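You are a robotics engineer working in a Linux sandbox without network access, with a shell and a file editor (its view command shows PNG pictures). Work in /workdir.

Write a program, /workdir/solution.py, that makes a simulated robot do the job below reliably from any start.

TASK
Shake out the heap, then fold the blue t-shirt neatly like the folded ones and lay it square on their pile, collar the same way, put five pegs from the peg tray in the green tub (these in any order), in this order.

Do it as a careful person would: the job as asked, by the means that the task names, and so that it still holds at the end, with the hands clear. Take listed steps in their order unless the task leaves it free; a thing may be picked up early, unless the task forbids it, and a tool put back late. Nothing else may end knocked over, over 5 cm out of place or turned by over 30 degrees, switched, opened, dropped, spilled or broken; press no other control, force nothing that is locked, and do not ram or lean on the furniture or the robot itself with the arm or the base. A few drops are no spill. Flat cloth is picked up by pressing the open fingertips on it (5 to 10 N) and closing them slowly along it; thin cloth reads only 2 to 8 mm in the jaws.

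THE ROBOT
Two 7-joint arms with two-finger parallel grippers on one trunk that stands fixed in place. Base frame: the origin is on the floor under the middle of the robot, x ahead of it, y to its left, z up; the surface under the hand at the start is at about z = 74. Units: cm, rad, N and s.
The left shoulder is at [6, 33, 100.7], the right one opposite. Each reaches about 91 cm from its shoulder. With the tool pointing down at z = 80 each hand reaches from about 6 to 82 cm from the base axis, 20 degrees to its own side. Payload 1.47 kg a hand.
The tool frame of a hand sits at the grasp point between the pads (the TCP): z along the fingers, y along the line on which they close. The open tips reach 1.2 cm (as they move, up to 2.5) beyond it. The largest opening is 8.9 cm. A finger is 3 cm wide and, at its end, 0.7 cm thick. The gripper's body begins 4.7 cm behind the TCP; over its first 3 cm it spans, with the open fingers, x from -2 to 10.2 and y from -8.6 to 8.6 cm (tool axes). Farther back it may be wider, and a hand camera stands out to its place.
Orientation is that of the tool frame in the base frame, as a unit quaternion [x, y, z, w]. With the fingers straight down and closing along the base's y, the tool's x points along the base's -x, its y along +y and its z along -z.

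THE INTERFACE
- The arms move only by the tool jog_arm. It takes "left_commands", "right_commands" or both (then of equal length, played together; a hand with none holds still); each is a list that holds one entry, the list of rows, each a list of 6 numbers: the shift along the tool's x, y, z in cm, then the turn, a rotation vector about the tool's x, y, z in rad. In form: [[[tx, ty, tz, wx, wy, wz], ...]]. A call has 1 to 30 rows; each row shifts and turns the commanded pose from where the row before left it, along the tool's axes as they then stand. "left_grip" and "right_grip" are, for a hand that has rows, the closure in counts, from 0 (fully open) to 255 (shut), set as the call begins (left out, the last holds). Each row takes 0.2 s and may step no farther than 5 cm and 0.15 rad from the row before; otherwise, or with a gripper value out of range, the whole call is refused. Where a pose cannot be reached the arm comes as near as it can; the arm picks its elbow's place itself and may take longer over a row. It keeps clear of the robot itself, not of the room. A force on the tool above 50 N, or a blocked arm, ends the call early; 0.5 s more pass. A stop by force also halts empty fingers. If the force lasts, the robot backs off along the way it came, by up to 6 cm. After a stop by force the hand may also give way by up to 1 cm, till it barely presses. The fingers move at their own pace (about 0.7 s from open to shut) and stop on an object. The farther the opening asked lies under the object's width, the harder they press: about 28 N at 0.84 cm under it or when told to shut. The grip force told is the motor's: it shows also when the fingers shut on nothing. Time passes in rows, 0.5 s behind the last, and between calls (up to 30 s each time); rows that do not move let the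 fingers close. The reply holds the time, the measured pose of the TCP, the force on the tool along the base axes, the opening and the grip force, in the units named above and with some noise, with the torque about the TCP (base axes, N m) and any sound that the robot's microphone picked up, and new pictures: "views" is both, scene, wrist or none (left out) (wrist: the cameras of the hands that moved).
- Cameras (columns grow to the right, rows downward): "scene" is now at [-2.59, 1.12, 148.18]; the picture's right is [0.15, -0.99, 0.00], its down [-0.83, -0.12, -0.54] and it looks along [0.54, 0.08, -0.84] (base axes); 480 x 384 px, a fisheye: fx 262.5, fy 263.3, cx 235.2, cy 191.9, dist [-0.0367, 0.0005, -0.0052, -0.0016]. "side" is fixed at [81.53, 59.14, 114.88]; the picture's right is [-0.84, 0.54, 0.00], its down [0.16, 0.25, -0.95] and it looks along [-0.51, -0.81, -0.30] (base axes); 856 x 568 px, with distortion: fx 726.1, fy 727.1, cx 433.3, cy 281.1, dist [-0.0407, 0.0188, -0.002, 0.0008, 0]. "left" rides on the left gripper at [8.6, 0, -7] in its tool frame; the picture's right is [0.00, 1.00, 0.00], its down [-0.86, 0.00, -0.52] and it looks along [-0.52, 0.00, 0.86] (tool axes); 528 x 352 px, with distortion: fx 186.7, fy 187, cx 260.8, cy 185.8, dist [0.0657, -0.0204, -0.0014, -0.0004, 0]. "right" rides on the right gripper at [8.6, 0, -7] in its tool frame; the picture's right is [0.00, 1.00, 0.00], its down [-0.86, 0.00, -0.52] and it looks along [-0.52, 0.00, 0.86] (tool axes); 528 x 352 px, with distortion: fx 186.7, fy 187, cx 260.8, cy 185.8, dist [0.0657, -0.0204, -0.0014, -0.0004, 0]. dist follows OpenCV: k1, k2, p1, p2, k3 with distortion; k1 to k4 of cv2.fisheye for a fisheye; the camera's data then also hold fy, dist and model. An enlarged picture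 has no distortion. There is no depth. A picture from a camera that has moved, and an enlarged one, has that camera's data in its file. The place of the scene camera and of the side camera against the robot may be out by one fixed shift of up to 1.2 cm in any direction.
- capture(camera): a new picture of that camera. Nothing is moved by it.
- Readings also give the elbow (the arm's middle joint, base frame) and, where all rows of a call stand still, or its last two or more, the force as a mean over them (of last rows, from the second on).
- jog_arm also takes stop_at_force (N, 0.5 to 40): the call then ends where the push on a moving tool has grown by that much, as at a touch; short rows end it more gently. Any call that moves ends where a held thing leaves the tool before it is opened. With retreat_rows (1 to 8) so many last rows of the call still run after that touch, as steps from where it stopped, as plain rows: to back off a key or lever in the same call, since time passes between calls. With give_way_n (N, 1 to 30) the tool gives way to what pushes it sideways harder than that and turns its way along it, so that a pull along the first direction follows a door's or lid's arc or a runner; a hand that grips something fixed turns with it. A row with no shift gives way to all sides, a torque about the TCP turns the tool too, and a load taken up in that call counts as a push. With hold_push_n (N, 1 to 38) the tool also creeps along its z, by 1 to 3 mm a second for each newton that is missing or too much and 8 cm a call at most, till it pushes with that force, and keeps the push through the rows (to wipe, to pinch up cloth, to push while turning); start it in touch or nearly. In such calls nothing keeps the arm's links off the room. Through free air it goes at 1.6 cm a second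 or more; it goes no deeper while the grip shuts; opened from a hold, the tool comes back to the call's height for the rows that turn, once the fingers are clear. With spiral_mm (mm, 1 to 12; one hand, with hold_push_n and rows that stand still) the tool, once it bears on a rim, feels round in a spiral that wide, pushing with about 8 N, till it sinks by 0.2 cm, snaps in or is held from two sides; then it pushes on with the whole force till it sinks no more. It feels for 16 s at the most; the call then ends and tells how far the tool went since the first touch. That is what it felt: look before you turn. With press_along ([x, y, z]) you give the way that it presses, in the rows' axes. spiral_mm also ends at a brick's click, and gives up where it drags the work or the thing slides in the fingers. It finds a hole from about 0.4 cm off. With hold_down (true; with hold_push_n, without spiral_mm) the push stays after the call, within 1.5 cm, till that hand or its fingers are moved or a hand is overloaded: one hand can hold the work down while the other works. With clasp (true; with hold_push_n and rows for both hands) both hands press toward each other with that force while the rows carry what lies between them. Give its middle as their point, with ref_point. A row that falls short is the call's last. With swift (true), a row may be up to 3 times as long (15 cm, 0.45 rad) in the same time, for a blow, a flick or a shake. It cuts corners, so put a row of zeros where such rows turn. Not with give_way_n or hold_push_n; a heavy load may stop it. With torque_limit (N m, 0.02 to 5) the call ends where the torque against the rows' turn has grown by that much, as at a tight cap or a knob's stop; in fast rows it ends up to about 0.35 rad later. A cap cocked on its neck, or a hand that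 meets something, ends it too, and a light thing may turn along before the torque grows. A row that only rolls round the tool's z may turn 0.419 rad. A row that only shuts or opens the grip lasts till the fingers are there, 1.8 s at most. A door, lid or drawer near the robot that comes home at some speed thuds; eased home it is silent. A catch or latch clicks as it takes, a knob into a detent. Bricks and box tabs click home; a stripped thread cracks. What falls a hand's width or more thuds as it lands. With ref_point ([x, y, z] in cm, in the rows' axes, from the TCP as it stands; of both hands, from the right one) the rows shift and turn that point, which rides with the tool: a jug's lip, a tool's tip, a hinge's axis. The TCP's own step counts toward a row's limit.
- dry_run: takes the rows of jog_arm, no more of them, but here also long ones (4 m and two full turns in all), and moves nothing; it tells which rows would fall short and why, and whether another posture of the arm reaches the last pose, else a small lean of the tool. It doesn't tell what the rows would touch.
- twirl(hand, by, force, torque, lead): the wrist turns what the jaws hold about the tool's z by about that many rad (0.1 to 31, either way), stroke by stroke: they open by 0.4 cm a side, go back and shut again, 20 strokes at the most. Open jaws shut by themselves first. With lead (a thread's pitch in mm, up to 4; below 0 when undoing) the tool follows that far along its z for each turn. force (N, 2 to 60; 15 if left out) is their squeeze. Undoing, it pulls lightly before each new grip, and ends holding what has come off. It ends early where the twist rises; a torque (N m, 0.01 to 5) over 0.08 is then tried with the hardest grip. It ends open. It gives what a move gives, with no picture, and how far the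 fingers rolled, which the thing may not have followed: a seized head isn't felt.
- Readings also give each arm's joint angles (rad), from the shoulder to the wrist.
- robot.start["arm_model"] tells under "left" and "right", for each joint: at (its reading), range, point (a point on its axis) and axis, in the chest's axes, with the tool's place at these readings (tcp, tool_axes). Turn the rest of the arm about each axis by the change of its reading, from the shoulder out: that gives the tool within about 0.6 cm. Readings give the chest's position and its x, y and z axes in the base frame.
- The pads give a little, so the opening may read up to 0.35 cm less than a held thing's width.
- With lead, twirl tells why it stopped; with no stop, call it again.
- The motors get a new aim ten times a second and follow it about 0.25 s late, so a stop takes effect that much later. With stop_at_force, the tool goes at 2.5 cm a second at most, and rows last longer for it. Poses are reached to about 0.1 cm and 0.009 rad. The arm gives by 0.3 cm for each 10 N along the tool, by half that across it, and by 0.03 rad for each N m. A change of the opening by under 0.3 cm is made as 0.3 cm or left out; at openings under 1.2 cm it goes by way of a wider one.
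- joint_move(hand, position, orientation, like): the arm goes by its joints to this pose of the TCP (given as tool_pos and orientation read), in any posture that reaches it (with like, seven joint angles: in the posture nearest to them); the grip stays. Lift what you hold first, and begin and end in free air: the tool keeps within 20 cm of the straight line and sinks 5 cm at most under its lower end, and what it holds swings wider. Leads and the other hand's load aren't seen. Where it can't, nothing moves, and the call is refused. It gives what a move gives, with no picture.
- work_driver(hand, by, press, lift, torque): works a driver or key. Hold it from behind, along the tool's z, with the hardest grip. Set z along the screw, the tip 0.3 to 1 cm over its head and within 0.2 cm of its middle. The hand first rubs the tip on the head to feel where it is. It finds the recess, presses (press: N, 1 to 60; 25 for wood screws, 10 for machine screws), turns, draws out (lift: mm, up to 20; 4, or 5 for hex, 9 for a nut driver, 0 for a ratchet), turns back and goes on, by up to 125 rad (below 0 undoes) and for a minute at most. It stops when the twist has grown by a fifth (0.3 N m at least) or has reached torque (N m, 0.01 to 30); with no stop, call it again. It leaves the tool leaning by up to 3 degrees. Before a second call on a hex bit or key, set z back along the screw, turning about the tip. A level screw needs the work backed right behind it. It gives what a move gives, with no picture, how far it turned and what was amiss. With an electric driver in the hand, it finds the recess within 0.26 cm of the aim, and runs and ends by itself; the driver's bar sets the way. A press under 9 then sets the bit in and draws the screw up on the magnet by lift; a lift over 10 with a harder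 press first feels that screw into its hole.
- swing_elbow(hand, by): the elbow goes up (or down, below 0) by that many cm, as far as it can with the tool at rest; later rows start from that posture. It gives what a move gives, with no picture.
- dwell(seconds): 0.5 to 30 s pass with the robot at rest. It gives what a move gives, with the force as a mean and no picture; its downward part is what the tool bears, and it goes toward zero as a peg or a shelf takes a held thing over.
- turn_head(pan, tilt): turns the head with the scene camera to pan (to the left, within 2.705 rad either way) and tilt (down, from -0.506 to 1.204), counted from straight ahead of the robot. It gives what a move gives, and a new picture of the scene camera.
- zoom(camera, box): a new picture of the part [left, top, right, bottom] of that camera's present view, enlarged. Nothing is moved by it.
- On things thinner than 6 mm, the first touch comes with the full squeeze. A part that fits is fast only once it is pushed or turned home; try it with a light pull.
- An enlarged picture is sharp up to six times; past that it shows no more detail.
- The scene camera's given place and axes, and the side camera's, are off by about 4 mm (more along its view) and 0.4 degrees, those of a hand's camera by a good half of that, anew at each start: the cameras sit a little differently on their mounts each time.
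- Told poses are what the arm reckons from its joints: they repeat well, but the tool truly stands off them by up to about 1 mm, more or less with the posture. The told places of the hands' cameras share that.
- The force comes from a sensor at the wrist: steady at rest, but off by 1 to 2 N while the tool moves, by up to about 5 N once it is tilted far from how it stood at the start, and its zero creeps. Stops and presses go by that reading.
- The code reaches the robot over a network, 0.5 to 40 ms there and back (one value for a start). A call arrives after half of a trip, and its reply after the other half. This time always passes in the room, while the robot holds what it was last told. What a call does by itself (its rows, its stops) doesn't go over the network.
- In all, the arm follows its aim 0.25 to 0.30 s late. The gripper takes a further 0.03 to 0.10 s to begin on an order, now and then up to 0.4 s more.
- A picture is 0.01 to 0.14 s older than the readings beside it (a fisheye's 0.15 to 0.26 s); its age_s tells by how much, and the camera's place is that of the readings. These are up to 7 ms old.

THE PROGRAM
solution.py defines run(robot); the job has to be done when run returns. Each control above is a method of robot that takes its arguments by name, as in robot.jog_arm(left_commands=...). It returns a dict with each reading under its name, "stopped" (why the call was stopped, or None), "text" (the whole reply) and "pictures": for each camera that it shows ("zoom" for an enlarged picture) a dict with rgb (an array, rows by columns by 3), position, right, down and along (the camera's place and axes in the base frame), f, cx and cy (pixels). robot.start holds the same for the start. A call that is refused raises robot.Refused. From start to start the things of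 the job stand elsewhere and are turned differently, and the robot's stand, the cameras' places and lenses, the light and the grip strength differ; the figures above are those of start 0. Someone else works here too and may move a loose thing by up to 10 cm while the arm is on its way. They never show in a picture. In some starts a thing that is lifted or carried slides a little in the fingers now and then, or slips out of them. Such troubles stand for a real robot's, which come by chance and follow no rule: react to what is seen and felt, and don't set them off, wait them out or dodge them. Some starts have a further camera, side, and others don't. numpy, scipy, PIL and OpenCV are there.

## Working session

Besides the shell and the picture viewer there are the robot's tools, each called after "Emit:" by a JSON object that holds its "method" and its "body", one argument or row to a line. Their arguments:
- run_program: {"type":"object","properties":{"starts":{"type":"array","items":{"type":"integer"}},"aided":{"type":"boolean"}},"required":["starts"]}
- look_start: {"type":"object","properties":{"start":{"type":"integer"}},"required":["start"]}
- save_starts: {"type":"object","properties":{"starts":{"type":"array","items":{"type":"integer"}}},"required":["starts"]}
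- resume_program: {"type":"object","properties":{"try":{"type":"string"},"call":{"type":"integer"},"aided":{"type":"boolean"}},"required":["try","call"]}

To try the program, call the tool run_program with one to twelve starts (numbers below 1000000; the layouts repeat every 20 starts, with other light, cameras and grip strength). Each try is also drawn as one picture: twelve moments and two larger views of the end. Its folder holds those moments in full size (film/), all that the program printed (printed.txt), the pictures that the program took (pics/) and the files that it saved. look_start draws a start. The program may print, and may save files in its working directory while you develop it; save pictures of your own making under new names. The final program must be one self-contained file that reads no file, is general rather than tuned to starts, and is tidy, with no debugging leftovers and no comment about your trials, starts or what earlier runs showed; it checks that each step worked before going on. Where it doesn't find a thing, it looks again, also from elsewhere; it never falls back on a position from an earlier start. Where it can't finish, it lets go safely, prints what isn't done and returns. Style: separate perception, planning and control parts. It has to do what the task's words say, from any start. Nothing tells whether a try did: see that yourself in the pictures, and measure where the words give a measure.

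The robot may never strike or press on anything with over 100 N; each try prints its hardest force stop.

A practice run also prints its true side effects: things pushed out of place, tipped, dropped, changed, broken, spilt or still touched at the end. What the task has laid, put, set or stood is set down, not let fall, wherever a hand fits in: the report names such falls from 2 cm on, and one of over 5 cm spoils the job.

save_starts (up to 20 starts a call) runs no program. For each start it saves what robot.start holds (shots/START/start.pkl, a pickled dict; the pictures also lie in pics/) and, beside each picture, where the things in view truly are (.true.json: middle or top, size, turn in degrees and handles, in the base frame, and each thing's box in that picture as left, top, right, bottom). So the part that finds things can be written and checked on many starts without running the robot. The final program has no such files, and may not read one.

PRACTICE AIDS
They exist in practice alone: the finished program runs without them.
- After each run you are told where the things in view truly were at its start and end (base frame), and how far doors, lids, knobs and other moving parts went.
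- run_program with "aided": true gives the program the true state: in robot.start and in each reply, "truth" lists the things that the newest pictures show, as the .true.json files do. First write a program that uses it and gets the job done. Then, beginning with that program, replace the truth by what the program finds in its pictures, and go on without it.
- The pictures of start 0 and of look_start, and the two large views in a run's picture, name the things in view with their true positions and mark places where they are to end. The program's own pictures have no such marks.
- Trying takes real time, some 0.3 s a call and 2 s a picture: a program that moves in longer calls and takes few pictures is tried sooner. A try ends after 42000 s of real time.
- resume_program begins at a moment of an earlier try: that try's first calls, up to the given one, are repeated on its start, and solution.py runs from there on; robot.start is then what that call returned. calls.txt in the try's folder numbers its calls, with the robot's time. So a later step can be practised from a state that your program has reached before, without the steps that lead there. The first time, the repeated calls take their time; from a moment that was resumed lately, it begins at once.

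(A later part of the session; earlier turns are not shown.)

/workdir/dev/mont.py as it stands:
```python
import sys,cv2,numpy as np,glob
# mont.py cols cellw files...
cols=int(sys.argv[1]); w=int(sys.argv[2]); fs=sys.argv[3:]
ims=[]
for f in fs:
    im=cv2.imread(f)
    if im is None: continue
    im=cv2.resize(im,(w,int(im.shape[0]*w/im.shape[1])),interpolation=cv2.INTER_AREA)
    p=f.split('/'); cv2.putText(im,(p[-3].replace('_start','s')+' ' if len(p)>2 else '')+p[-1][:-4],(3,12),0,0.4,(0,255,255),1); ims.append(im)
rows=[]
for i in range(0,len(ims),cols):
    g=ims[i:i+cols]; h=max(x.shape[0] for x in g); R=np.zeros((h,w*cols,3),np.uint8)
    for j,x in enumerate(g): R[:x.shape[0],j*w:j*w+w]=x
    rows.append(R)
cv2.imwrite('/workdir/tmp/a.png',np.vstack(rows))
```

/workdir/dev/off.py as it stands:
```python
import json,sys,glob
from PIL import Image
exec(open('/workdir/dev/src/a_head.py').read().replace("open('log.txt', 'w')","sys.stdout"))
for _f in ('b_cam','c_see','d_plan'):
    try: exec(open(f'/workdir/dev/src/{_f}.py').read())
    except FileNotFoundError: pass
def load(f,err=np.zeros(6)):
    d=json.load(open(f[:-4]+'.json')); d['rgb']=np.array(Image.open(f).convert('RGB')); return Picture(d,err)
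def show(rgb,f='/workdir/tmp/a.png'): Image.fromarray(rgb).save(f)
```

Emit:
{"method": "run_program", "body": {
  "starts": [0,1,2,3,4,5,6,7,8,11,13,14],
  "aided": true
}}

```text
start 0: the program ran to its end; ended at 282 s after 156 calls; force stops 0; side effects: none; picture: runs/033_start0/film.png
truly, at the start (base frame, cm): blue t-shirt middle [56.3, 10.1, 78.4], its own corners (two of the hem, then the upper outer ends) [[65.8, 11.0, 74.5], [55.3, 8.3, 74.2], [64.3, 22.8, 75.1], [63.3, 4.2, 74.1]], the middle of its top edge [45.4, 13.3, 74.5], 12% lying open; peg middle [40.6, -37.0, 75.3], turned -94.0 degrees; tub top [56.5, -30.6, 74.4], turned -90.0 degrees; peg middle [40.5, -25.0, 75.3], turned -84.0 degrees; peg middle [42.2, -33.0, 75.3], turned -86.0 degrees; peg middle [41.3, -29.0, 75.3], turned -93.0 degrees; peg middle [41.4, -41.0, 75.3], turned -87.0 degrees; peg tray middle [41.4, -33.0, 74.6], turned -89.0 degrees; green tub middle [56.5, -30.6, 77.0], turned -90.0 degrees
truly, at the end (base frame, cm): blue t-shirt middle [47.8, 3.7, 75.3], its own corners (two of the hem, then the upper outer ends) [[32.3, 18.9, 75.8], [43.4, -5.0, 75.2], [41.1, -4.3, 79.3], [40.8, 26.6, 74.1]], the middle of its top edge [30.1, -2.8, 74.2], 39% lying open; peg middle [40.6, -37.0, 75.3], turned -94.0 degrees; tub top [56.5, -30.6, 74.4], turned -90.0 degrees; peg middle [40.5, -25.0, 75.3], turned -84.0 degrees; peg middle [42.2, -33.0, 75.3], turned -86.0 degrees; peg middle [41.3, -29.0, 75.3], turned -93.0 degrees; peg middle [41.4, -41.0, 75.3], turned -87.0 degrees; folded t-shirt middle [49.2, 58.9, 77.4], turned -93.0 degrees; peg tray middle [41.4, -33.0, 74.6], turned -89.0 degrees; folded t-shirt middle [50.5, 58.7,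 75.4], turned -94.0 degrees; green tub middle [56.5, -30.6, 77.0], turned -90.0 degrees; linen tray middle [49.6, 59.0, 74.6], turned -93.0 degrees
Not done: the first side did not stay folded
Not done: the shirt is not on the pile, and so the pegs are left in their tray

start 1: the program ran to its end; ended at 237 s after 115 calls; force stops 0; side effects: none; picture: runs/033_start1/film.png
truly, at the start (base frame, cm): blue t-shirt middle [54.7, 19.7, 78.4], its own corners (two of the hem, then the upper outer ends) [[45.2, 18.8, 74.5], [55.7, 21.5, 74.2], [46.7, 7.0, 75.1], [47.7, 25.7, 74.1]], the middle of its top edge [65.6, 16.5, 74.5], 12% lying open; peg middle [35.5, -28.1, 75.3], turned -92.0 degrees; tub top [55.8, -22.6, 74.4], turned -76.0 degrees; peg middle [34.3, -44.0, 75.3], turned -95.0 degrees; peg middle [36.1, -36.2, 75.3], turned -94.0 degrees; peg middle [34.0, -40.0, 75.3], turned -102.0 degrees; peg middle [35.8, -32.1, 75.3], turned -101.0 degrees; green tub middle [55.8, -22.6, 77.0], turned -76.0 degrees; peg tray middle [35.3, -36.1, 74.6], turned -97.0 degrees
truly, at the end (base frame, cm): blue t-shirt middle [57.7, 17.1, 76.1], its own corners (two of the hem, then the upper outer ends) [[73.7, 28.7, 74.4], [68.6, 27.6, 75.7], [33.8, 12.5, 74.1], [76.3, 0.2, 75.4]], the middle of its top edge [48.5, 13.5, 74.7], 31% lying open; peg middle [35.5, -28.1, 75.3], turned -92.0 degrees; tub top [55.8, -22.6, 74.4], turned -76.0 degrees; peg middle [34.3, -44.0, 75.3], turned -95.0 degrees; peg middle [36.1, -36.2, 75.3], turned -94.0 degrees; peg middle [34.0, -40.0, 75.3], turned -102.0 degrees; peg middle [35.8, -32.1, 75.3], turned -101.0 degrees; peg tray middle [35.3, -36.1, 74.6], turned -97.0 degrees; green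 tub middle [55.8, -22.6, 77.0], turned -76.0 degrees; folded t-shirt middle [60.9, 62.4, 77.4], turned -88.0 degrees; folded t-shirt middle [62.1, 62.8, 75.4], turned -89.0 degrees; linen tray middle [61.3, 62.5, 74.6], turned -89.0 degrees
Not done: DEV front end took too long
Not done: the shirt is not on the pile, and so the pegs are left in their tray

start 2: the program ran to its end; ended at 344 s after 183 calls; force stops 0; side effects: none; picture: runs/033_start2/film.png
truly, at the start (base frame, cm): blue t-shirt middle [54.7, 19.7, 78.4], its own corners (two of the hem, then the upper outer ends) [[45.2, 18.8, 74.5], [55.7, 21.5, 74.2], [46.7, 7.0, 75.1], [47.7, 25.6, 74.1]], the middle of its top edge [65.6, 16.5, 74.5], 12% lying open; peg middle [37.7, -27.6, 75.3], turned -82.0 degrees; tub top [53.8, -26.7, 74.4], turned -91.0 degrees; peg middle [35.4, -19.7, 75.3], turned -80.0 degrees; peg middle [37.6, -35.6, 75.3], turned -83.0 degrees; peg middle [36.6, -23.7, 75.3], turned -89.0 degrees; peg middle [36.5, -31.7, 75.3], turned -90.0 degrees; peg tray middle [36.9, -27.6, 74.6], turned -85.0 degrees; green tub middle [53.8, -26.7, 77.0], turned -91.0 degrees
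truly, at the end (base frame, cm): blue t-shirt middle [50.8, 8.3, 75.0], its own corners (two of the hem, then the upper outer ends) [[37.0, 26.2, 75.9], [40.3, -6.3, 76.0], [52.6, -0.8, 76.9], [46.9, 34.9, 74.6]], the middle of its top edge [31.9, 4.3, 74.2], 45% lying open; peg middle [37.7, -27.6, 75.3], turned -82.0 degrees; tub top [53.8, -27.1, 74.4], turned -91.0 degrees; peg middle [35.4, -19.7, 75.3], turned -80.0 degrees; peg middle [37.6, -35.6, 75.3], turned -83.0 degrees; peg middle [36.6, -23.7, 75.3], turned -89.0 degrees; peg middle [36.5, -31.7, 75.3], turned -90.0 degrees; peg tray middle [36.9, -27.6, 74.6], turned -85.0 degrees; green tub middle [53.8, -27.1, 77.0], turned -91.0 degrees; folded t-shirt middle [51.1, 62.9, 77.4], turned -92.0 degrees; folded t-shirt middle [52.4, 62.8, 75.4], turned -93.0 degrees; linen tray middle [51.5, 63.0, 74.6], turned -93.0 degrees
Not done: the first side did not stay folded
Not done: the shirt is not on the pile, and so the pegs are left in their tray

start 3: the program ran to its end; ended at 678 s after 365 calls; force stops 0; side effects: none; picture: runs/033_start3/film.png
truly, at the start (base frame, cm): blue t-shirt middle [54.7, 4.7, 78.4], its own corners (two of the hem, then the upper outer ends) [[45.2, 3.8, 74.5], [55.7, 6.5, 74.2], [46.7, -8.0, 75.1], [47.7, 10.6, 74.1]], the middle of its top edge [65.6, 1.5, 74.5], 12% lying open; peg middle [38.4, -34.8, 75.3], turned 98.0 degrees; tub top [61.2, -34.2, 74.4], turned -84.0 degrees; peg middle [39.5, -42.8, 75.3], turned 99.0 degrees; peg middle [41.2, -46.5, 75.3], turned 108.0 degrees; peg middle [37.8, -39.1, 75.3], turned 106.0 degrees; peg middle [36.7, -31.1, 75.3], turned 105.0 degrees; peg tray middle [38.6, -38.9, 74.6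], turned 103.0 degrees; green tub middle [61.2, -34.2, 77.0], turned -84.0 degrees
truly, at the end (base frame, cm): blue t-shirt middle [55.6, 47.9, 79.7], its own corners (two of the hem, then the upper outer ends) [[67.3, 45.6, 78.6], [71.0, 40.7, 79.0], [64.7, 49.5, 79.4], [54.3, 49.5, 78.5]], the middle of its top edge [73.3, 56.5, 78.6], 26% lying open; peg middle [61.6, -38.3, 75.2], turned 99.0 degrees; tub top [61.2, -34.2, 74.4], turned -84.0 degrees; peg middle [61.1, -30.8, 75.2], turned 93.0 degrees; peg middle [61.7, -34.2, 75.2], turned 96.0 degrees; peg middle [61.5, -36.0, 75.2], turned 95.0 degrees; peg middle [61.1, -32.6, 76.1], turned 99.0 degrees; peg tray middle [38.6, -38.9, 74.6], turned 103.0 degrees; folded t-shirt middle [59.0, 47.7, 77.4], turned -85.0 degrees; folded t-shirt middle [60.1, 48.5, 75.4], turned -86.0 degrees; green tub middle [61.2, -34.2, 77.0], turned -84.0 degrees; linen tray middle [59.4, 47.8, 74.6], turned -85.0 degrees

start 4: the program ran to its end; ended at 721 s after 369 calls; force stops 0; side effects: none; picture: runs/033_start4/film.png
truly, at the start (base frame, cm): blue t-shirt middle [56.3, 15.2, 78.4], its own corners (two of the hem, then the upper outer ends) [[65.8, 16.1, 74.5], [55.3, 13.3, 74.2], [64.3, 27.8, 75.1], [63.3, 9.2, 74.1]], the middle of its top edge [45.4, 18.3, 74.5], 12% lying open; peg middle [40.8, -26.9, 75.3], turned -85.0 degrees; tub top [57.5, -28.2, 74.4], turned -84.0 degrees; peg middle [39.9, -22.9, 75.3], turned -92.0 degrees; peg middle [40.3, -34.9, 75.3], turned -86.0 degrees; peg middle [39.3, -31.0, 75.3], turned -93.0 degrees; peg middle [39.0, -19.0, 75.3], turned -83.0 degrees; peg tray middle [40.0, -26.9, 74.6], turned -88.0 degrees; green tub middle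 [57.5, -28.2, 77.0], turned -84.0 degrees
truly, at the end (base frame, cm): blue t-shirt middle [47.2, 61.9, 79.9], its own corners (two of the hem, then the upper outer ends) [[56.6, 62.3, 80.3], [55.8, 60.4, 79.8], [52.5, 62.6, 80.4], [49.5, 61.3, 78.7]], the middle of its top edge [65.3, 67.2, 78.6], 26% lying open; peg middle [57.9, -31.7, 75.2], turned -93.0 degrees; tub top [57.5, -28.2, 74.4], turned -84.0 degrees; peg middle [57.3, -23.7, 75.2], turned -78.0 degrees; peg middle [57.8, -27.7, 75.2], turned -84.0 degrees; peg middle [58.0, -29.6, 75.1], turned 10.0 degrees; peg middle [57.8, -25.7, 75.1], turned -165.0 degrees; peg tray middle [40.0, -26.9, 74.6], turned -88.0 degrees; folded t-shirt middle [49.1, 62.0, 77.4], turned -89.0 degrees; green tub middle [57.5, -28.2, 77.0], turned -84.0 degrees; folded t-shirt middle [50.3, 62.3, 75.4], turned -90.0 degrees; linen tray middle [49.5, 62.1, 74.6], turned -89.0 degrees

start 5: the program ran to its end; ended at 678 s after 354 calls; force stops 0; side effects: none; picture: runs/033_start5/film.png
truly, at the start (base frame, cm): blue t-shirt middle [49.7, 14.7, 78.4], its own corners (two of the hem, then the upper outer ends) [[40.2, 13.8, 74.5], [50.7, 16.5, 74.2], [41.7, 2.0, 75.1], [42.7, 20.6, 74.1]], the middle of its top edge [60.6, 11.5, 74.5], 12% lying open; peg middle [33.9, -28.7, 75.3], turned 91.0 degrees; tub top [51.7, -33.4, 74.4], turned -92.0 degrees; peg middle [34.5, -44.7, 75.3], turned 94.0 degrees; peg middle [33.7, -40.7, 75.3], turned 85.0 degrees; peg middle [33.0, -36.7, 75.3], turned 92.0 degrees; peg middle [34.6, -32.7, 75.3], turned 84.0 degrees; peg tray middle [33.8, -36.7, 74.6], turned 89.0 degrees; green tub middle [51.7, -33.4, 77.0], turned -92.0 degrees
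truly, at the end (base frame, cm): blue t-shirt middle [42.6, 59.5, 80.2], its own corners (two of the hem, then the upper outer ends) [[34.5, 49.0, 78.6], [36.0, 63.3, 80.7], [51.1, 55.6, 81.0], [46.9, 58.2, 78.5]], the middle of its top edge [64.5, 58.6, 78.8], 28% lying open; peg middle [52.0, -37.2, 75.2], turned 90.0 degrees; tub top [52.2, -34.2, 74.4], turned -90.0 degrees; peg middle [52.1, -31.1, 75.2], turned 89.0 degrees; peg middle [51.6, -33.0, 75.2], turned 93.0 degrees; peg middle [52.2, -34.9, 75.2], turned 90.0 degrees; peg middle [52.3, -32.8, 76.8], turned 89.0 degrees; folded t-shirt middle [47.7, 57.6, 77.4], turned -98.0 degrees; green tub middle [52.2, -34.2, 77.0], turned -90.0 degrees; folded t-shirt middle [48.9, 57.0, 75.4], turned -98.0 degrees; peg tray middle [33.8, -36.7, 74.6], turned 89.0 degrees; linen tray middle [48.1, 57.6, 74.6], turned -98.0 degrees

start 6: the program ran to its end; ended at 566 s after 305 calls; force stops 0; side effects: ts linen was pushed out of place; picture: runs/033_start6/film.png
truly, at the start (base frame, cm): blue t-shirt middle [51.3, 5.2, 78.4], its own corners (two of the hem, then the upper outer ends) [[60.8, 6.1, 74.5], [50.3, 3.3, 74.2], [59.3, 17.8, 75.1], [58.3, -0.8, 74.1]], the middle of its top edge [40.4, 8.3, 74.5], 12% lying open; peg middle [33.0, -31.1, 75.3], turned 81.0 degrees; tub top [52.6, -37.7, 74.4], turned -86.0 degrees; peg middle [32.9, -39.2, 75.3], turned 83.0 degrees; peg middle [33.0, -35.1, 75.3], turned 74.0 degrees; peg middle [35.4, -23.4, 75.3], turned 80.0 degrees; peg middle [35.4, -27.5, 75.3], turned 73.0 degrees; peg tray middle [33.8, -31.2, 74.6], turned 78.0 degrees; green tub middle [52.6, -37.7, 77.0], turned -86.0 degrees
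truly, at the end (base frame, cm): blue t-shirt middle [55.4, 15.2, 78.4], its own corners (two of the hem, then the upper outer ends) [[63.1, 36.1, 79.5], [63.2, 11.3, 74.7], [59.2, -3.2, 74.9], [50.2, 32.3, 78.5]], the middle of its top edge [62.2, 11.9, 75.0], 24% lying open; peg middle [33.0, -31.1, 75.3], turned 81.0 degrees; tub top [52.6, -37.7, 74.4], turned -86.0 degrees; peg middle [32.9, -39.2, 75.3], turned 83.0 degrees; peg middle [33.0, -35.1, 75.3], turned 74.0 degrees; peg middle [35.4, -23.4, 75.3], turned 80.0 degrees; peg middle [35.4, -27.5, 75.3], turned 73.0 degrees; green tub middle [52.6, -37.7, 77.0], turned -86.0 degrees; peg tray middle [33.8, -31.2, 74.6], turned 78.0 degrees; folded t-shirt middle [53.7, 36.7, 77.4], turned -9.0 degrees; folded t-shirt middle [54.3, 36.2, 75.4], turned -1.0 degrees; linen tray middle [54.4, 35.2, 74.6], turned -1.0 degrees
Not done: the pile can't be made out

start 7: the program ran to its end; ended at 709 s after 374 calls; force stops 0; side effects: none; picture: runs/033_start7/film.png
truly, at the start (base frame, cm): blue t-shirt middle [51.3, 5.2, 78.4], its own corners (two of the hem, then the upper outer ends) [[60.8, 6.1, 74.5], [50.3, 3.3, 74.2], [59.3, 17.8, 75.1], [58.3, -0.8, 74.1]], the middle of its top edge [40.4, 8.3, 74.5], 12% lying open; peg middle [32.7, -45.8, 75.3], turned -84.0 degrees; tub top [49.8, -33.6, 74.4], turned -105.0 degrees; peg middle [31.6, -41.8, 75.3], turned -91.0 degrees; peg middle [30.9, -29.9, 75.3], turned -81.0 degrees; peg middle [33.0, -37.7, 75.3], turned -83.0 degrees; peg middle [31.9, -33.8, 75.3], turned -90.0 degrees; green tub middle [49.8, -33.6, 77.0], turned -105.0 degrees; peg tray middle [32.2, -37.8, 74.6], turned -86.0 degrees; laundry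 basket middle [77.0, -50.5, 78.0], turned -92.0 degrees
truly, at the end (base frame, cm): blue t-shirt middle [48.2, 55.9, 80.1], its own corners (two of the hem, then the upper outer ends) [[25.2, 52.7, 78.5], [32.0, 62.0, 76.6], [61.3, 57.7, 79.1], [50.2, 54.5, 78.5]], the middle of its top edge [66.2, 57.7, 79.0], 28% lying open; peg middle [49.0, -36.6, 75.2], turned -108.0 degrees; tub top [49.8, -33.6, 74.4], turned -105.0 degrees; peg middle [50.8, -30.5, 75.2], turned -103.0 degrees; peg middle [50.2, -33.1, 75.2], turned -101.0 degrees; peg middle [49.8, -34.8, 75.2], turned -106.0 degrees; peg middle [50.3, -32.5, 76.8], turned -104.0 degrees; folded t-shirt middle [50.6, 52.9, 77.4], turned -89.0 degrees; green tub middle [49.8, -33.6, 77.0], turned -105.0 degrees; folded t-shirt middle [51.7, 53.2, 75.4], turned -89.0 degrees; linen tray middle [50.9, 52.9, 74.6], turned -89.0 degrees; peg tray middle [32.2, -37.8, 74.6], turned -86.0 degrees

start 8: the program ran to its end; ended at 238 s after 125 calls; force stops 0; side effects: none; picture: runs/033_start8/film.png
truly, at the start (base frame, cm): blue t-shirt middle [56.3, 10.2, 78.4], its own corners (two of the hem, then the upper outer ends) [[65.8, 11.1, 74.5], [55.3, 8.3, 74.2], [64.3, 22.8, 75.1], [63.3, 4.2, 74.1]], the middle of its top edge [45.4, 13.3, 74.5], 12% lying open; peg middle [41.1, -33.0, 75.3], turned -88.0 degrees; tub top [59.4, -32.5, 74.4], turned -83.0 degrees; peg middle [40.4, -29.0, 75.3], turned -95.0 degrees; peg middle [39.7, -25.0, 75.3], turned -86.0 degrees; peg middle [40.2, -41.0, 75.3], turned -89.0 degrees; peg middle [39.5, -37.0, 75.3], turned -96.0 degrees; peg tray middle [40.3, -33.0, 74.6], turned -91.0 degrees; green tub middle [59.4, -32.5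, 77.0], turned -83.0 degrees
truly, at the end (base frame, cm): blue t-shirt middle [63.5, 9.9, 75.9], its own corners (two of the hem, then the upper outer ends) [[68.8, 22.8, 78.4], [43.2, -0.3, 74.2], [68.2, -9.6, 75.8], [76.0, 38.4, 75.0]], the middle of its top edge [57.9, 11.8, 77.9], 30% lying open; peg middle [41.1, -33.0, 75.3], turned -88.0 degrees; tub top [59.4, -32.5, 74.4], turned -83.0 degrees; peg middle [40.4, -29.0, 75.3], turned -95.0 degrees; peg middle [39.7, -25.0, 75.3], turned -86.0 degrees; peg middle [40.2, -41.0, 75.3], turned -89.0 degrees; peg middle [39.5, -37.0, 75.3], turned -96.0 degrees; folded t-shirt middle [49.1, 58.8, 77.4], turned -94.0 degrees; peg tray middle [40.3, -33.0, 74.6], turned -91.0 degrees; folded t-shirt middle [50.4, 58.5, 75.4], turned -95.0 degrees; linen tray middle [49.6, 58.9, 74.6], turned -94.0 degrees; green tub middle [59.4, -32.5, 77.0], turned -83.0 degrees
Not done: DEV front end took too long
Not done: the shirt is not on the pile, and so the pegs are left in their tray

start 11: the program ran to its end; ended at 246 s after 130 calls; force stops 0; side effects: none; picture: runs/033_start11/film.png
truly, at the start (base frame, cm): blue t-shirt middle [54.7, 4.7, 78.4], its own corners (two of the hem, then the upper outer ends) [[45.2, 3.8, 74.5], [55.7, 6.5, 74.2], [46.7, -8.0, 75.1], [47.7, 10.7, 74.1]], the middle of its top edge [65.6, 1.5, 74.5], 12% lying open; peg middle [36.7, -58.8, 75.3], turned 89.0 degrees; tub top [55.1, -38.9, 74.4], turned -87.0 degrees; peg middle [37.9, -46.9, 75.3], turned 79.0 degrees; peg middle [36.3, -54.8, 75.3], turned 80.0 degrees; peg middle [35.9, -50.7, 75.3], turned 87.0 degrees; peg middle [37.5, -42.8, 75.3], turned 86.0 degrees; peg tray middle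 [36.7, -50.8, 74.6], turned 84.0 degrees; green tub middle [55.1, -38.9, 77.0], turned -87.0 degrees
truly, at the end (base frame, cm): blue t-shirt middle [62.8, -1.6, 76.5], its own corners (two of the hem, then the upper outer ends) [[74.4, -15.1, 75.3], [67.4, -6.3, 74.2], [73.8, 13.6, 76.4], [58.9, -13.0, 74.1]], the middle of its top edge [66.0, 6.5, 74.8], 19% lying open; peg middle [36.7, -58.8, 75.3], turned 89.0 degrees; tub top [55.1, -38.9, 74.4], turned -87.0 degrees; peg middle [37.9, -46.9, 75.3], turned 79.0 degrees; peg middle [36.3, -54.8, 75.3], turned 80.0 degrees; peg middle [35.9, -50.7, 75.3], turned 87.0 degrees; peg middle [37.5, -42.8, 75.3], turned 86.0 degrees; folded t-shirt middle [57.9, 47.6, 77.4], turned -86.0 degrees; green tub middle [55.1, -38.9, 77.0], turned -87.0 degrees; folded t-shirt middle [59.0, 48.3, 75.4], turned -86.0 degrees; linen tray middle [58.3, 47.6, 74.6], turned -86.0 degrees; peg tray middle [36.7, -50.8, 74.6], turned 84.0 degrees
Not done: DEV front end took too long
Not done: the shirt is not on the pile, and so the pegs are left in their tray

start 13: the program ran to its end; ended at 321 s after 169 calls; force stops 0; side effects: none; picture: runs/033_start13/film.png
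truly, at the start (base frame, cm): blue t-shirt middle [54.7, 9.7, 78.4], its own corners (two of the hem, then the upper outer ends) [[45.2, 8.8, 74.5], [55.7, 11.5, 74.2], [46.7, -3.0, 75.1], [47.7, 15.7, 74.1]], the middle of its top edge [65.6, 6.5, 74.5], 12% lying open; peg middle [40.9, -22.3, 75.3], turned 77.0 degrees; tub top [57.7, -32.7, 74.4], turned -94.0 degrees; peg middle [38.1, -29.9, 75.3], turned 78.0 degrees; peg middle [37.7, -38.0, 75.3], turned 80.0 degrees; peg middle [37.9, -34.0, 75.3], turned 71.0 degrees; peg middle [40.7, -26.4, 75.3], turned 70.0 degrees; peg tray middle [38.9, -30.1, 74.6], turned 75.0 degrees; green tub middle [57.7, -32.7, 77.0], turned -94.0 degrees
truly, at the end (base frame, cm): blue t-shirt middle [47.8, -0.8, 75.2], its own corners (two of the hem, then the upper outer ends) [[34.5, 12.1, 76.8], [39.9, -1.8, 74.9], [41.5, -4.0, 77.8], [42.5, 22.7, 74.1]], the middle of its top edge [31.1, -7.5, 74.2], 38% lying open; peg middle [40.9, -22.3, 75.3], turned 77.0 degrees; tub top [57.7, -32.7, 74.4], turned -94.0 degrees; peg middle [38.1, -29.9, 75.3], turned 78.0 degrees; peg middle [37.7, -38.0, 75.3], turned 80.0 degrees; peg middle [37.9, -34.0, 75.3], turned 71.0 degrees; peg middle [40.7, -26.4, 75.3], turned 70.0 degrees; folded t-shirt middle [50.1, 54.3, 77.4], turned -88.0 degrees; peg tray middle [38.9, -30.1, 74.6], turned 75.0 degrees; folded t-shirt middle [51.2, 54.8, 75.4], turned -88.0 degrees; linen tray middle [50.5, 54.4, 74.6], turned -88.0 degrees; green tub middle [57.7, -32.7, 77.0], turned -94.0 degrees
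Not done: the first side did not stay folded
Not done: the shirt is not on the pile, and so the pegs are left in their tray

start 14: the program ran to its end; ended at 256 s after 120 calls; force stops 0; side effects: none; picture: runs/033_start14/film.png
truly, at the start (base frame, cm): blue t-shirt middle [56.3, 15.2, 78.4], its own corners (two of the hem, then the upper outer ends) [[65.8, 16.1, 74.5], [55.3, 13.3, 74.2], [64.3, 27.8, 75.1], [63.3, 9.2, 74.1]], the middle of its top edge [45.4, 18.3, 74.5], 12% lying open; peg middle [35.3, -25.1, 75.3], turned -98.0 degrees; tub top [53.9, -26.2, 74.4], turned -70.0 degrees; peg middle [36.4, -17.1, 75.3], turned -97.0 degrees; peg middle [37.0, -21.1, 75.3], turned -90.0 degrees; peg middle [35.8, -13.1, 75.3], turned -88.0 degrees; peg middle [35.9, -29.1, 75.3], turned -91.0 degrees; peg tray middle [36.2, -21.1, 74.6], turned -93.0 degrees; green tub middle [53.9, -26.2, 77.0], turned -70.0 degrees
truly, at the end (base frame, cm): blue t-shirt middle [63.3, 13.6, 76.0], its own corners (two of the hem, then the upper outer ends) [[72.4, 31.2, 77.1], [74.9, 36.7, 76.3], [54.7, 8.2, 77.5], [43.7, 6.6, 76.9]], the middle of its top edge [72.2, 5.0, 75.8], 28% lying open; peg middle [35.3, -25.1, 75.3], turned -98.0 degrees; tub top [53.9, -26.2, 74.4], turned -70.0 degrees; peg middle [36.4, -17.1, 75.3], turned -97.0 degrees; peg middle [37.0, -21.1, 75.3], turned -90.0 degrees; peg middle [35.8, -13.1, 75.3], turned -88.0 degrees; peg middle [35.9, -29.1, 75.3], turned -91.0 degrees; green tub middle [53.9, -26.2, 77.0], turned -70.0 degrees; peg tray middle [36.2, -21.1, 74.6], turned -93.0 degrees; folded t-shirt middle [59.3, 63.2, 77.4], turned -94.0 degrees; folded t-shirt middle [60.6, 62.8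, 75.4], turned -94.0 degrees; linen tray middle [59.8, 63.2, 74.6], turned -94.0 degrees
Not done: DEV front end took too long
Not done: the shirt is not on the pile, and so the pegs are left in their tray
```

```bash
cd /workdir; for k in 0 1 2 3 4 5 6 7 8 11 13 14; do echo "=== $k"; grep -E "next|not the hem|body|FACING|folded|packet <|VARIANT|STACK|TROUBLE|STOPPED|REFUSED|SHORT|MISS|Traceback|DEV|\] (end|crossed)" runs/033_start$k/log.txt | grep -vE "'name'" | sed -E 's/ L \[.*//; s/ left \[.*//' | cut -c1-170; done
```

```text
=== 0
   next second corner
   body <[32.9 13. ] 0.4 > width 43.5 shoulders [26.37, 24.08]
   FACING 0.0421 truth front True
   body <[30.5  8.6] 5.3 > width 47.35 shoulders [27.84, 26.66]
   FACING 0.0062 truth front False
[124 237.4s 5584] crossed
   folded <[30.2  8.5] 3.3 > length 36.17 [35.11, 36.06, 36.61, 36.17, 35.68]
   folded <[29.4  3.8] 4.0 > length 35.19 [31.69, 34.65, 36.35, 36.3, 33.48]
TROUBLE the first side did not stay folded
[156 282.2s 6620] end
=== 1
   next sleeve
   next HEM
   not the hem, half 18.08
   next sleeve
TROUBLE DEV front end took too long
[115 237.0s 6162] end
=== 2
   next sleeve
   next HEM
   body <[30.6 20.6] -3.1 > width 44.98 shoulders [26.72, 29.17]
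   FACING 0.0399 truth front True
   body <[30.  11.7] 5.8 > width 46.86 shoulders [28.63, 26.01]
   FACING 0.0056 truth front False
[151 296.4s 7028] crossed
   folded <[29.6 11.7] 4.0 > length 36.63 [36.38, 36.63, 36.84, 36.51, 35.67]
   folded <[31.1  3.8] 5.1 > length 37.34 [37.14, 37.34, 37.42, 36.4, nan]
TROUBLE the first side did not stay folded
[183 343.8s 7788] end
=== 3
   next second corner
   not the hem, half 24.82
   next sleeve
   next HEM
   body <[30.   0.9] 2.4 > width 46.75 shoulders [28.71, 28.26]
   FACING 0.0070 truth front False
[146 274.2s 7084] crossed
   folded <[29.4  0.3] 2.1 > length 36.39 [36.26, 36.49, 36.36, 36.42, 36.46]
   folded <[31.2 -3.2] 0.0 > length 36.76 [36.51, 36.76, 36.76, 36.75, nan]
   packet <[50.  -2.7] -0.6 [36.9 28.4]> collar [31.6 -2.8] gap 0.97
   packet <[50.  -2.7] -0.6 [36.9 28.5]> collar [31.6 -2.8] gap 0.98
   VARIANT deep 1 release 1 inner 1
   REFUSED
   REFUSED
   STACK far,left,right / left,near,right [ 0.1 -0.  -1. ] [-0.2  2.2 -0.9]
   STACK far,left,right / left,near,right [ 0.1  0.  -1. ] [ 0.   2.5 -1. ]
[363 677.5s 10525] end
=== 4
   next sleeve
   next HEM
   body <[28.2 17.8] -1.8 > width 46.5 shoulders [27.14, 29.05]
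   FACING 0.0421 truth front True
   body <[27.3 14.9] 3.3 > width 47.66 shoulders [27.14, 26.75]
   FACING 0.0072 truth front False
   body <[31.7 15.2] 4.8 > width 47.38 shoulders [27.51, 27.08]
   FACING 0.0080 truth front False
[149 303.3s 6994] crossed
   folded <[31.5 15. ] 2.5 > length 35.87 [35.43, 35.92, 35.9, 35.63, 35.75]
   folded <[27.7 -1.8] 5.0 > length 36.26 [35.92, 36.35, 36.3, 35.76, nan]
   packet <[45.7  1.7] 6.0 [36.3 27.6]> collar [27.6  0.7] gap 1.03
   packet <[45.7  1.7] 6.1 [36.3 27.7]> collar [27.6  0.7] gap 0.98
   VARIANT deep 1 release 1 inner 1
   STACK far,left,right / left,near,right [ 0.4 -0.5 -0.1] [-0.5  1.1 -0.1]
   STACK far,left,right / left,near,right [ 0.2  0.2 -0.8] [-0.5  1.2 -1.1]
[369 720.8s 10769] end
=== 5
   next sleeve
   next HEM
   body <[28.4 10.9] -3.8 > width 46.25 shoulders [27.9, 29.0]
   FACING 0.0403 truth front True
   body <[26.8  7. ] 2.9 > width 47.5 shoulders [28.3, 27.3]
   FACING 0.0060 truth front False
[139 274.1s 6689] crossed
   folded <[26.6  6.9] 0.5 > length 35.8 [35.03, 35.7, 35.85, 35.75, 35.93]
   folded <[28.4  1.3] 4.9 > length 36.17 [35.75, 36.3, 36.15, 37.89, nan]
   packet <[47.2  3.5] 0.3 [36.2 28.4]> collar [29.1  3.6] gap 2.19
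   packet <[47.2  3.5] 0.3 [36.2 28.5]> collar [29.1  3.5] gap 2.13
   VARIANT deep 0 release 1 inner 0
   STACK far,left,right / left,near,right [ 0.3 -0.1  0.5] [-0.1  4.1  0.4]
   STACK far,left,right / left,near,right [ 0.5  0.6 -0.2] [ 0.9  2.6 -0.4]
[354 678.0s 10443] end
=== 6
   next sleeve
   next HEM
   body <[27.6  9.2] 0.9 > width 45.78 shoulders [28.75, 28.91]
   FACING 0.0428 truth front True
   body <[30.7 14.6] -0.8 > width 47.18 shoulders [24.6, 28.7]
   FACING 0.0063 truth front False
[144 285.3s 6723] crossed
   folded <[30.7 14.6] -0.3 > length 35.69 [35.63, 35.66, 35.72, 35.69, 34.85]
   folded <[29.7 -2.6] 4.2 > length 36.27 [36.37, 36.25, 36.25, 36.54, nan]
   packet <[47.3 -0.7] 4.1 [36.2 25.2]> collar [29.2 -0.6] gap 0.74
   packet <[47.3 -0.7] 4.2 [36.3 25.2]> collar [29.2 -0.6] gap 0.71
   VARIANT deep 0 release 1 inner 1
   STACK far,left,right / left,near,right [ 1.5 -0.1 -0.9] [-0.1 -0.4 -0.9]
   MISS ['right']
   MISS ['right']
   MISS ['right']
TROUBLE the fingers did not get hold of the cloth
[305 566.0s 9725] end
=== 7
   next sleeve
   next HEM
   body <[27.3  9.7] -2.4 > width 46.0 shoulders [27.84, 29.59]
   FACING 0.0391 truth front True
   body <[25.4  7.6] 1.9 > width 47.93 shoulders [28.25, 27.76]
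   FACING 0.0077 truth front False
[139 282.6s 6612] crossed
   folded <[25.1  7.9] 0.5 > length 35.79 [35.17, 35.71, 35.95, 35.59, 35.84]
   folded <[25.7 -2.9] 3.4 > length 35.89 [35.86, 35.89, 35.94, 36.54, nan]
   packet <[42.8 -0.2] 1.6 [35.4 24. ]> collar None gap 2.6
   packet <[42.8 -0.2] 1.7 [35.3 23.9]> collar None gap 2.58
   VARIANT deep 0 release 1 inner 0
   STACK far,left,right / left,near,right [ 0.6 -0.  -1. ] [-0.3  4.3 -1. ]
   STACK far,left,right / left,near,right [ 0.1  3.7 -0.7] [ 3.7  4.9 -1. ]
[374 708.8s 10209] end
=== 8
   next second corner
   not the hem, half 25.05
   next sleeve
   next lowest
TROUBLE DEV front end took too long
[125 238.5s 6405] end
=== 11
   next second corner
   not the hem, half 25.07
   next second corner
   not the hem, half 25.04
TROUBLE DEV front end took too long
[130 245.9s 6504] end
=== 13
   next sleeve
   next HEM
   body <[31.8 12.7] -1.1 > width 47.09 shoulders [-20.43, 30.15]
   FACING 0.0364 truth front True
   body <[32.1  9.6] 3.7 > width 47.75 shoulders [27.59, 26.59]
   FACING 0.0059 truth front False
[139 275.9s 6595] crossed
   folded <[31.8  9.8] 2.4 > length 36.14 [35.49, 36.14, 36.39, 36.14, 35.54]
   folded <[29.3 -2.4] 8.2 > length 36.16 [27.76, 35.98, 36.33, 35.54, 33.06]
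TROUBLE the first side did not stay folded
[169 321.3s 7357] end
=== 14
   next second corner
   not the hem, half 18.82
   next sleeve
   next lowest
TROUBLE DEV front end took too long
[120 255.7s 6627] end
```

```bash
cd /workdir; cat tmp/w8.py; cat tmp/w2.py; cat dev/runs.py; cat tmp/w11.py
```

```text
import sys,glob,re,subprocess,os
# usage: run tag offsets(comma; relative to note call) cols width starts...
run,tag,offs,cols,width=sys.argv[1:6]; fs=[]
for k in sys.argv[6:]:
    d=f'runs/{run}_start{k}'
    calls=[l.split() for l in open(d+'/calls.txt')]
    pc=[int(c[0]) for c in calls if len(c)>3 and c[3] in('capture','turn_head','zoom')]
    pics=[f for f in sorted(glob.glob(d+'/pics/*.png')) if not os.path.basename(f).startswith('000')]
    if len(pc)!=len(pics): print('mismatch',k,len(pc),len(pics))
    want=[int(m[1]) for m in re.finditer(r'\[(\d+) [\d.]+s \d+\] '+tag+' L',open(d+'/log.txt').read())]
    for w in want:
        for o in map(int,offs.split(',')):
            c=[f for c,f in zip(pc,pics) if c-w==o]
            fs+=c
print(len(fs))
subprocess.run(['python3','dev/mont.py',cols,width]+fs)
exec(open('/workdir/dev/off.py').read()); exec(open('/workdir/dev/runs.py').read())
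run=sys.argv[1]; tags=sys.argv[2].split(','); ims=[]
for k in map(int,sys.argv[3:]):
    zs,notes=parse(f'/workdir/runs/{run}_start{k}'); row=[]
    for t in tags:
        c=[z for z in zs if z['note'] and z['note']['tag']==t and z['call']-z['note']['call']<3]
        row.append(topview(c[0],box=(16,74,-30,46),cell=0.2,h=75) if c else np.zeros((290,380,3),np.uint8))
    ims+=row
sheet(ims,len(tags))
# exec after off.py: parse a run folder
import re,ast
def nums(s): return [float(x) for x in re.findall(r'-?\d+\.?\d*(?:e-?\d+)?',s)]
def parse(d):
    L=open(d+'/log.txt').read().split('\n'); notes=[]; room=None; err=np.zeros(6)
    for i,l in enumerate(L):
        m=re.match(r'\[(\d+) ([\d.]+)s \d+\] (.*?) L (\[.*?\]) ([\d.]+) (\[.*?\]) R (\[.*?\]) ([\d.]+)',l)
        if m:
            n=dict(call=int(m[1]),tag=m[3],left=vec(*nums(m[4])),right=vec(*nums(m[7])),lo=float(m[5]),ro=float(m[8]),truth=None)
            if L[i+1].startswith('      hem'): n['truth']=np.array(nums(L[i+1].split('open')[0])).reshape(5,3)
            notes.append(n)
        if l.startswith('survey'):
            b=[Box(v[:2],np.radians(v[2]),v[3:]) for v in map(nums,re.findall(r'<(.*?)>',l)[:4])]; e=nums(l)[:2]
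            room=Room(e[0],b[0],e[1],b[1],b[2],b[3])
        if l.startswith('   anchors'):
            v=nums(l)[-6:]; err=np.r_[v[:3],np.radians(v[3:])]
    calls=[l.split() for l in open(d+'/calls.txt')]; zc=[int(c[0]) for c in calls if len(c)>3 and c[3]=='zoom']
    zs=sorted(glob.glob(d+'/pics/*zoom.png')); zc=zc[len(zc)-len(zs):]; out=[]
    for c,f in zip(zc,zs):
        prev=[n for n in notes if n['call']<=c]
        out.append(dict(call=c,file=f,note=prev[-1] if prev else None,err=err,room=room,start=int(d.split('start')[-1])))
    return out,notes
def topview(z,box=(18,98,-38,52),cell=0.27,marks=True,h=74.6):
    P=Plan(load(z['file'],z['err']),h,box,cell); im=np.ascontiguousarray((255*(P.rgb[::-1,::-1]/255.)**0.62).astype(np.uint8))
    px=lambda p:(int((box[3]-p[1])/cell),int((box[1]-p[0])/cell)); z['px']=px
    n=z['note']
    if marks and n and n['truth'] is not None and z['call']-n['call']<3:
        for p,c in zip(n['truth'],[(255,0,0),(255,120,0),(0,255,0),(0,255,255),(255,0,255)]): cv2.circle(im,px(p),3,c,-1)
    cv2.putText(im,f"s{z['start']} c{z['call']} {n['tag'] if n else ''}",(3,im.shape[0]-5),0,0.45,(255,255,0),1)
    return im
def sheet(ims,cols):
    ims=list(ims)
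    while len(ims)%cols: ims.append(ims[0]*0)
    show(np.vstack([np.hstack(ims[i:i+cols]) for i in range(0,len(ims),cols)]))
exec(open('/workdir/dev/off.py').read()); exec(open('/workdir/dev/runs.py').read())
# run index starts: the index-th laid state
run=sys.argv[1]; n=int(sys.argv[2]); ims=[]
for k in map(int,sys.argv[3:]):
    zs,notes=parse(f'/workdir/runs/{run}_start{k}')
    c=[z for z in zs if z['note'] and z['note']['tag']=='laid' and z['call']-z['note']['call']<3]
    if len(c)>n:
        z=c[n]; y=(z['note']['left'][1]+z['note']['right'][1])/2
        im=topview(z,box=(18,92,y-40,y+40),cell=0.22)
        for h in SIDE: cv2.circle(im,z['px'](z['note'][h]),6,(255,255,255),1)
        ims.append(im)
sheet([im[:336,:363] for im in ims],4)
```

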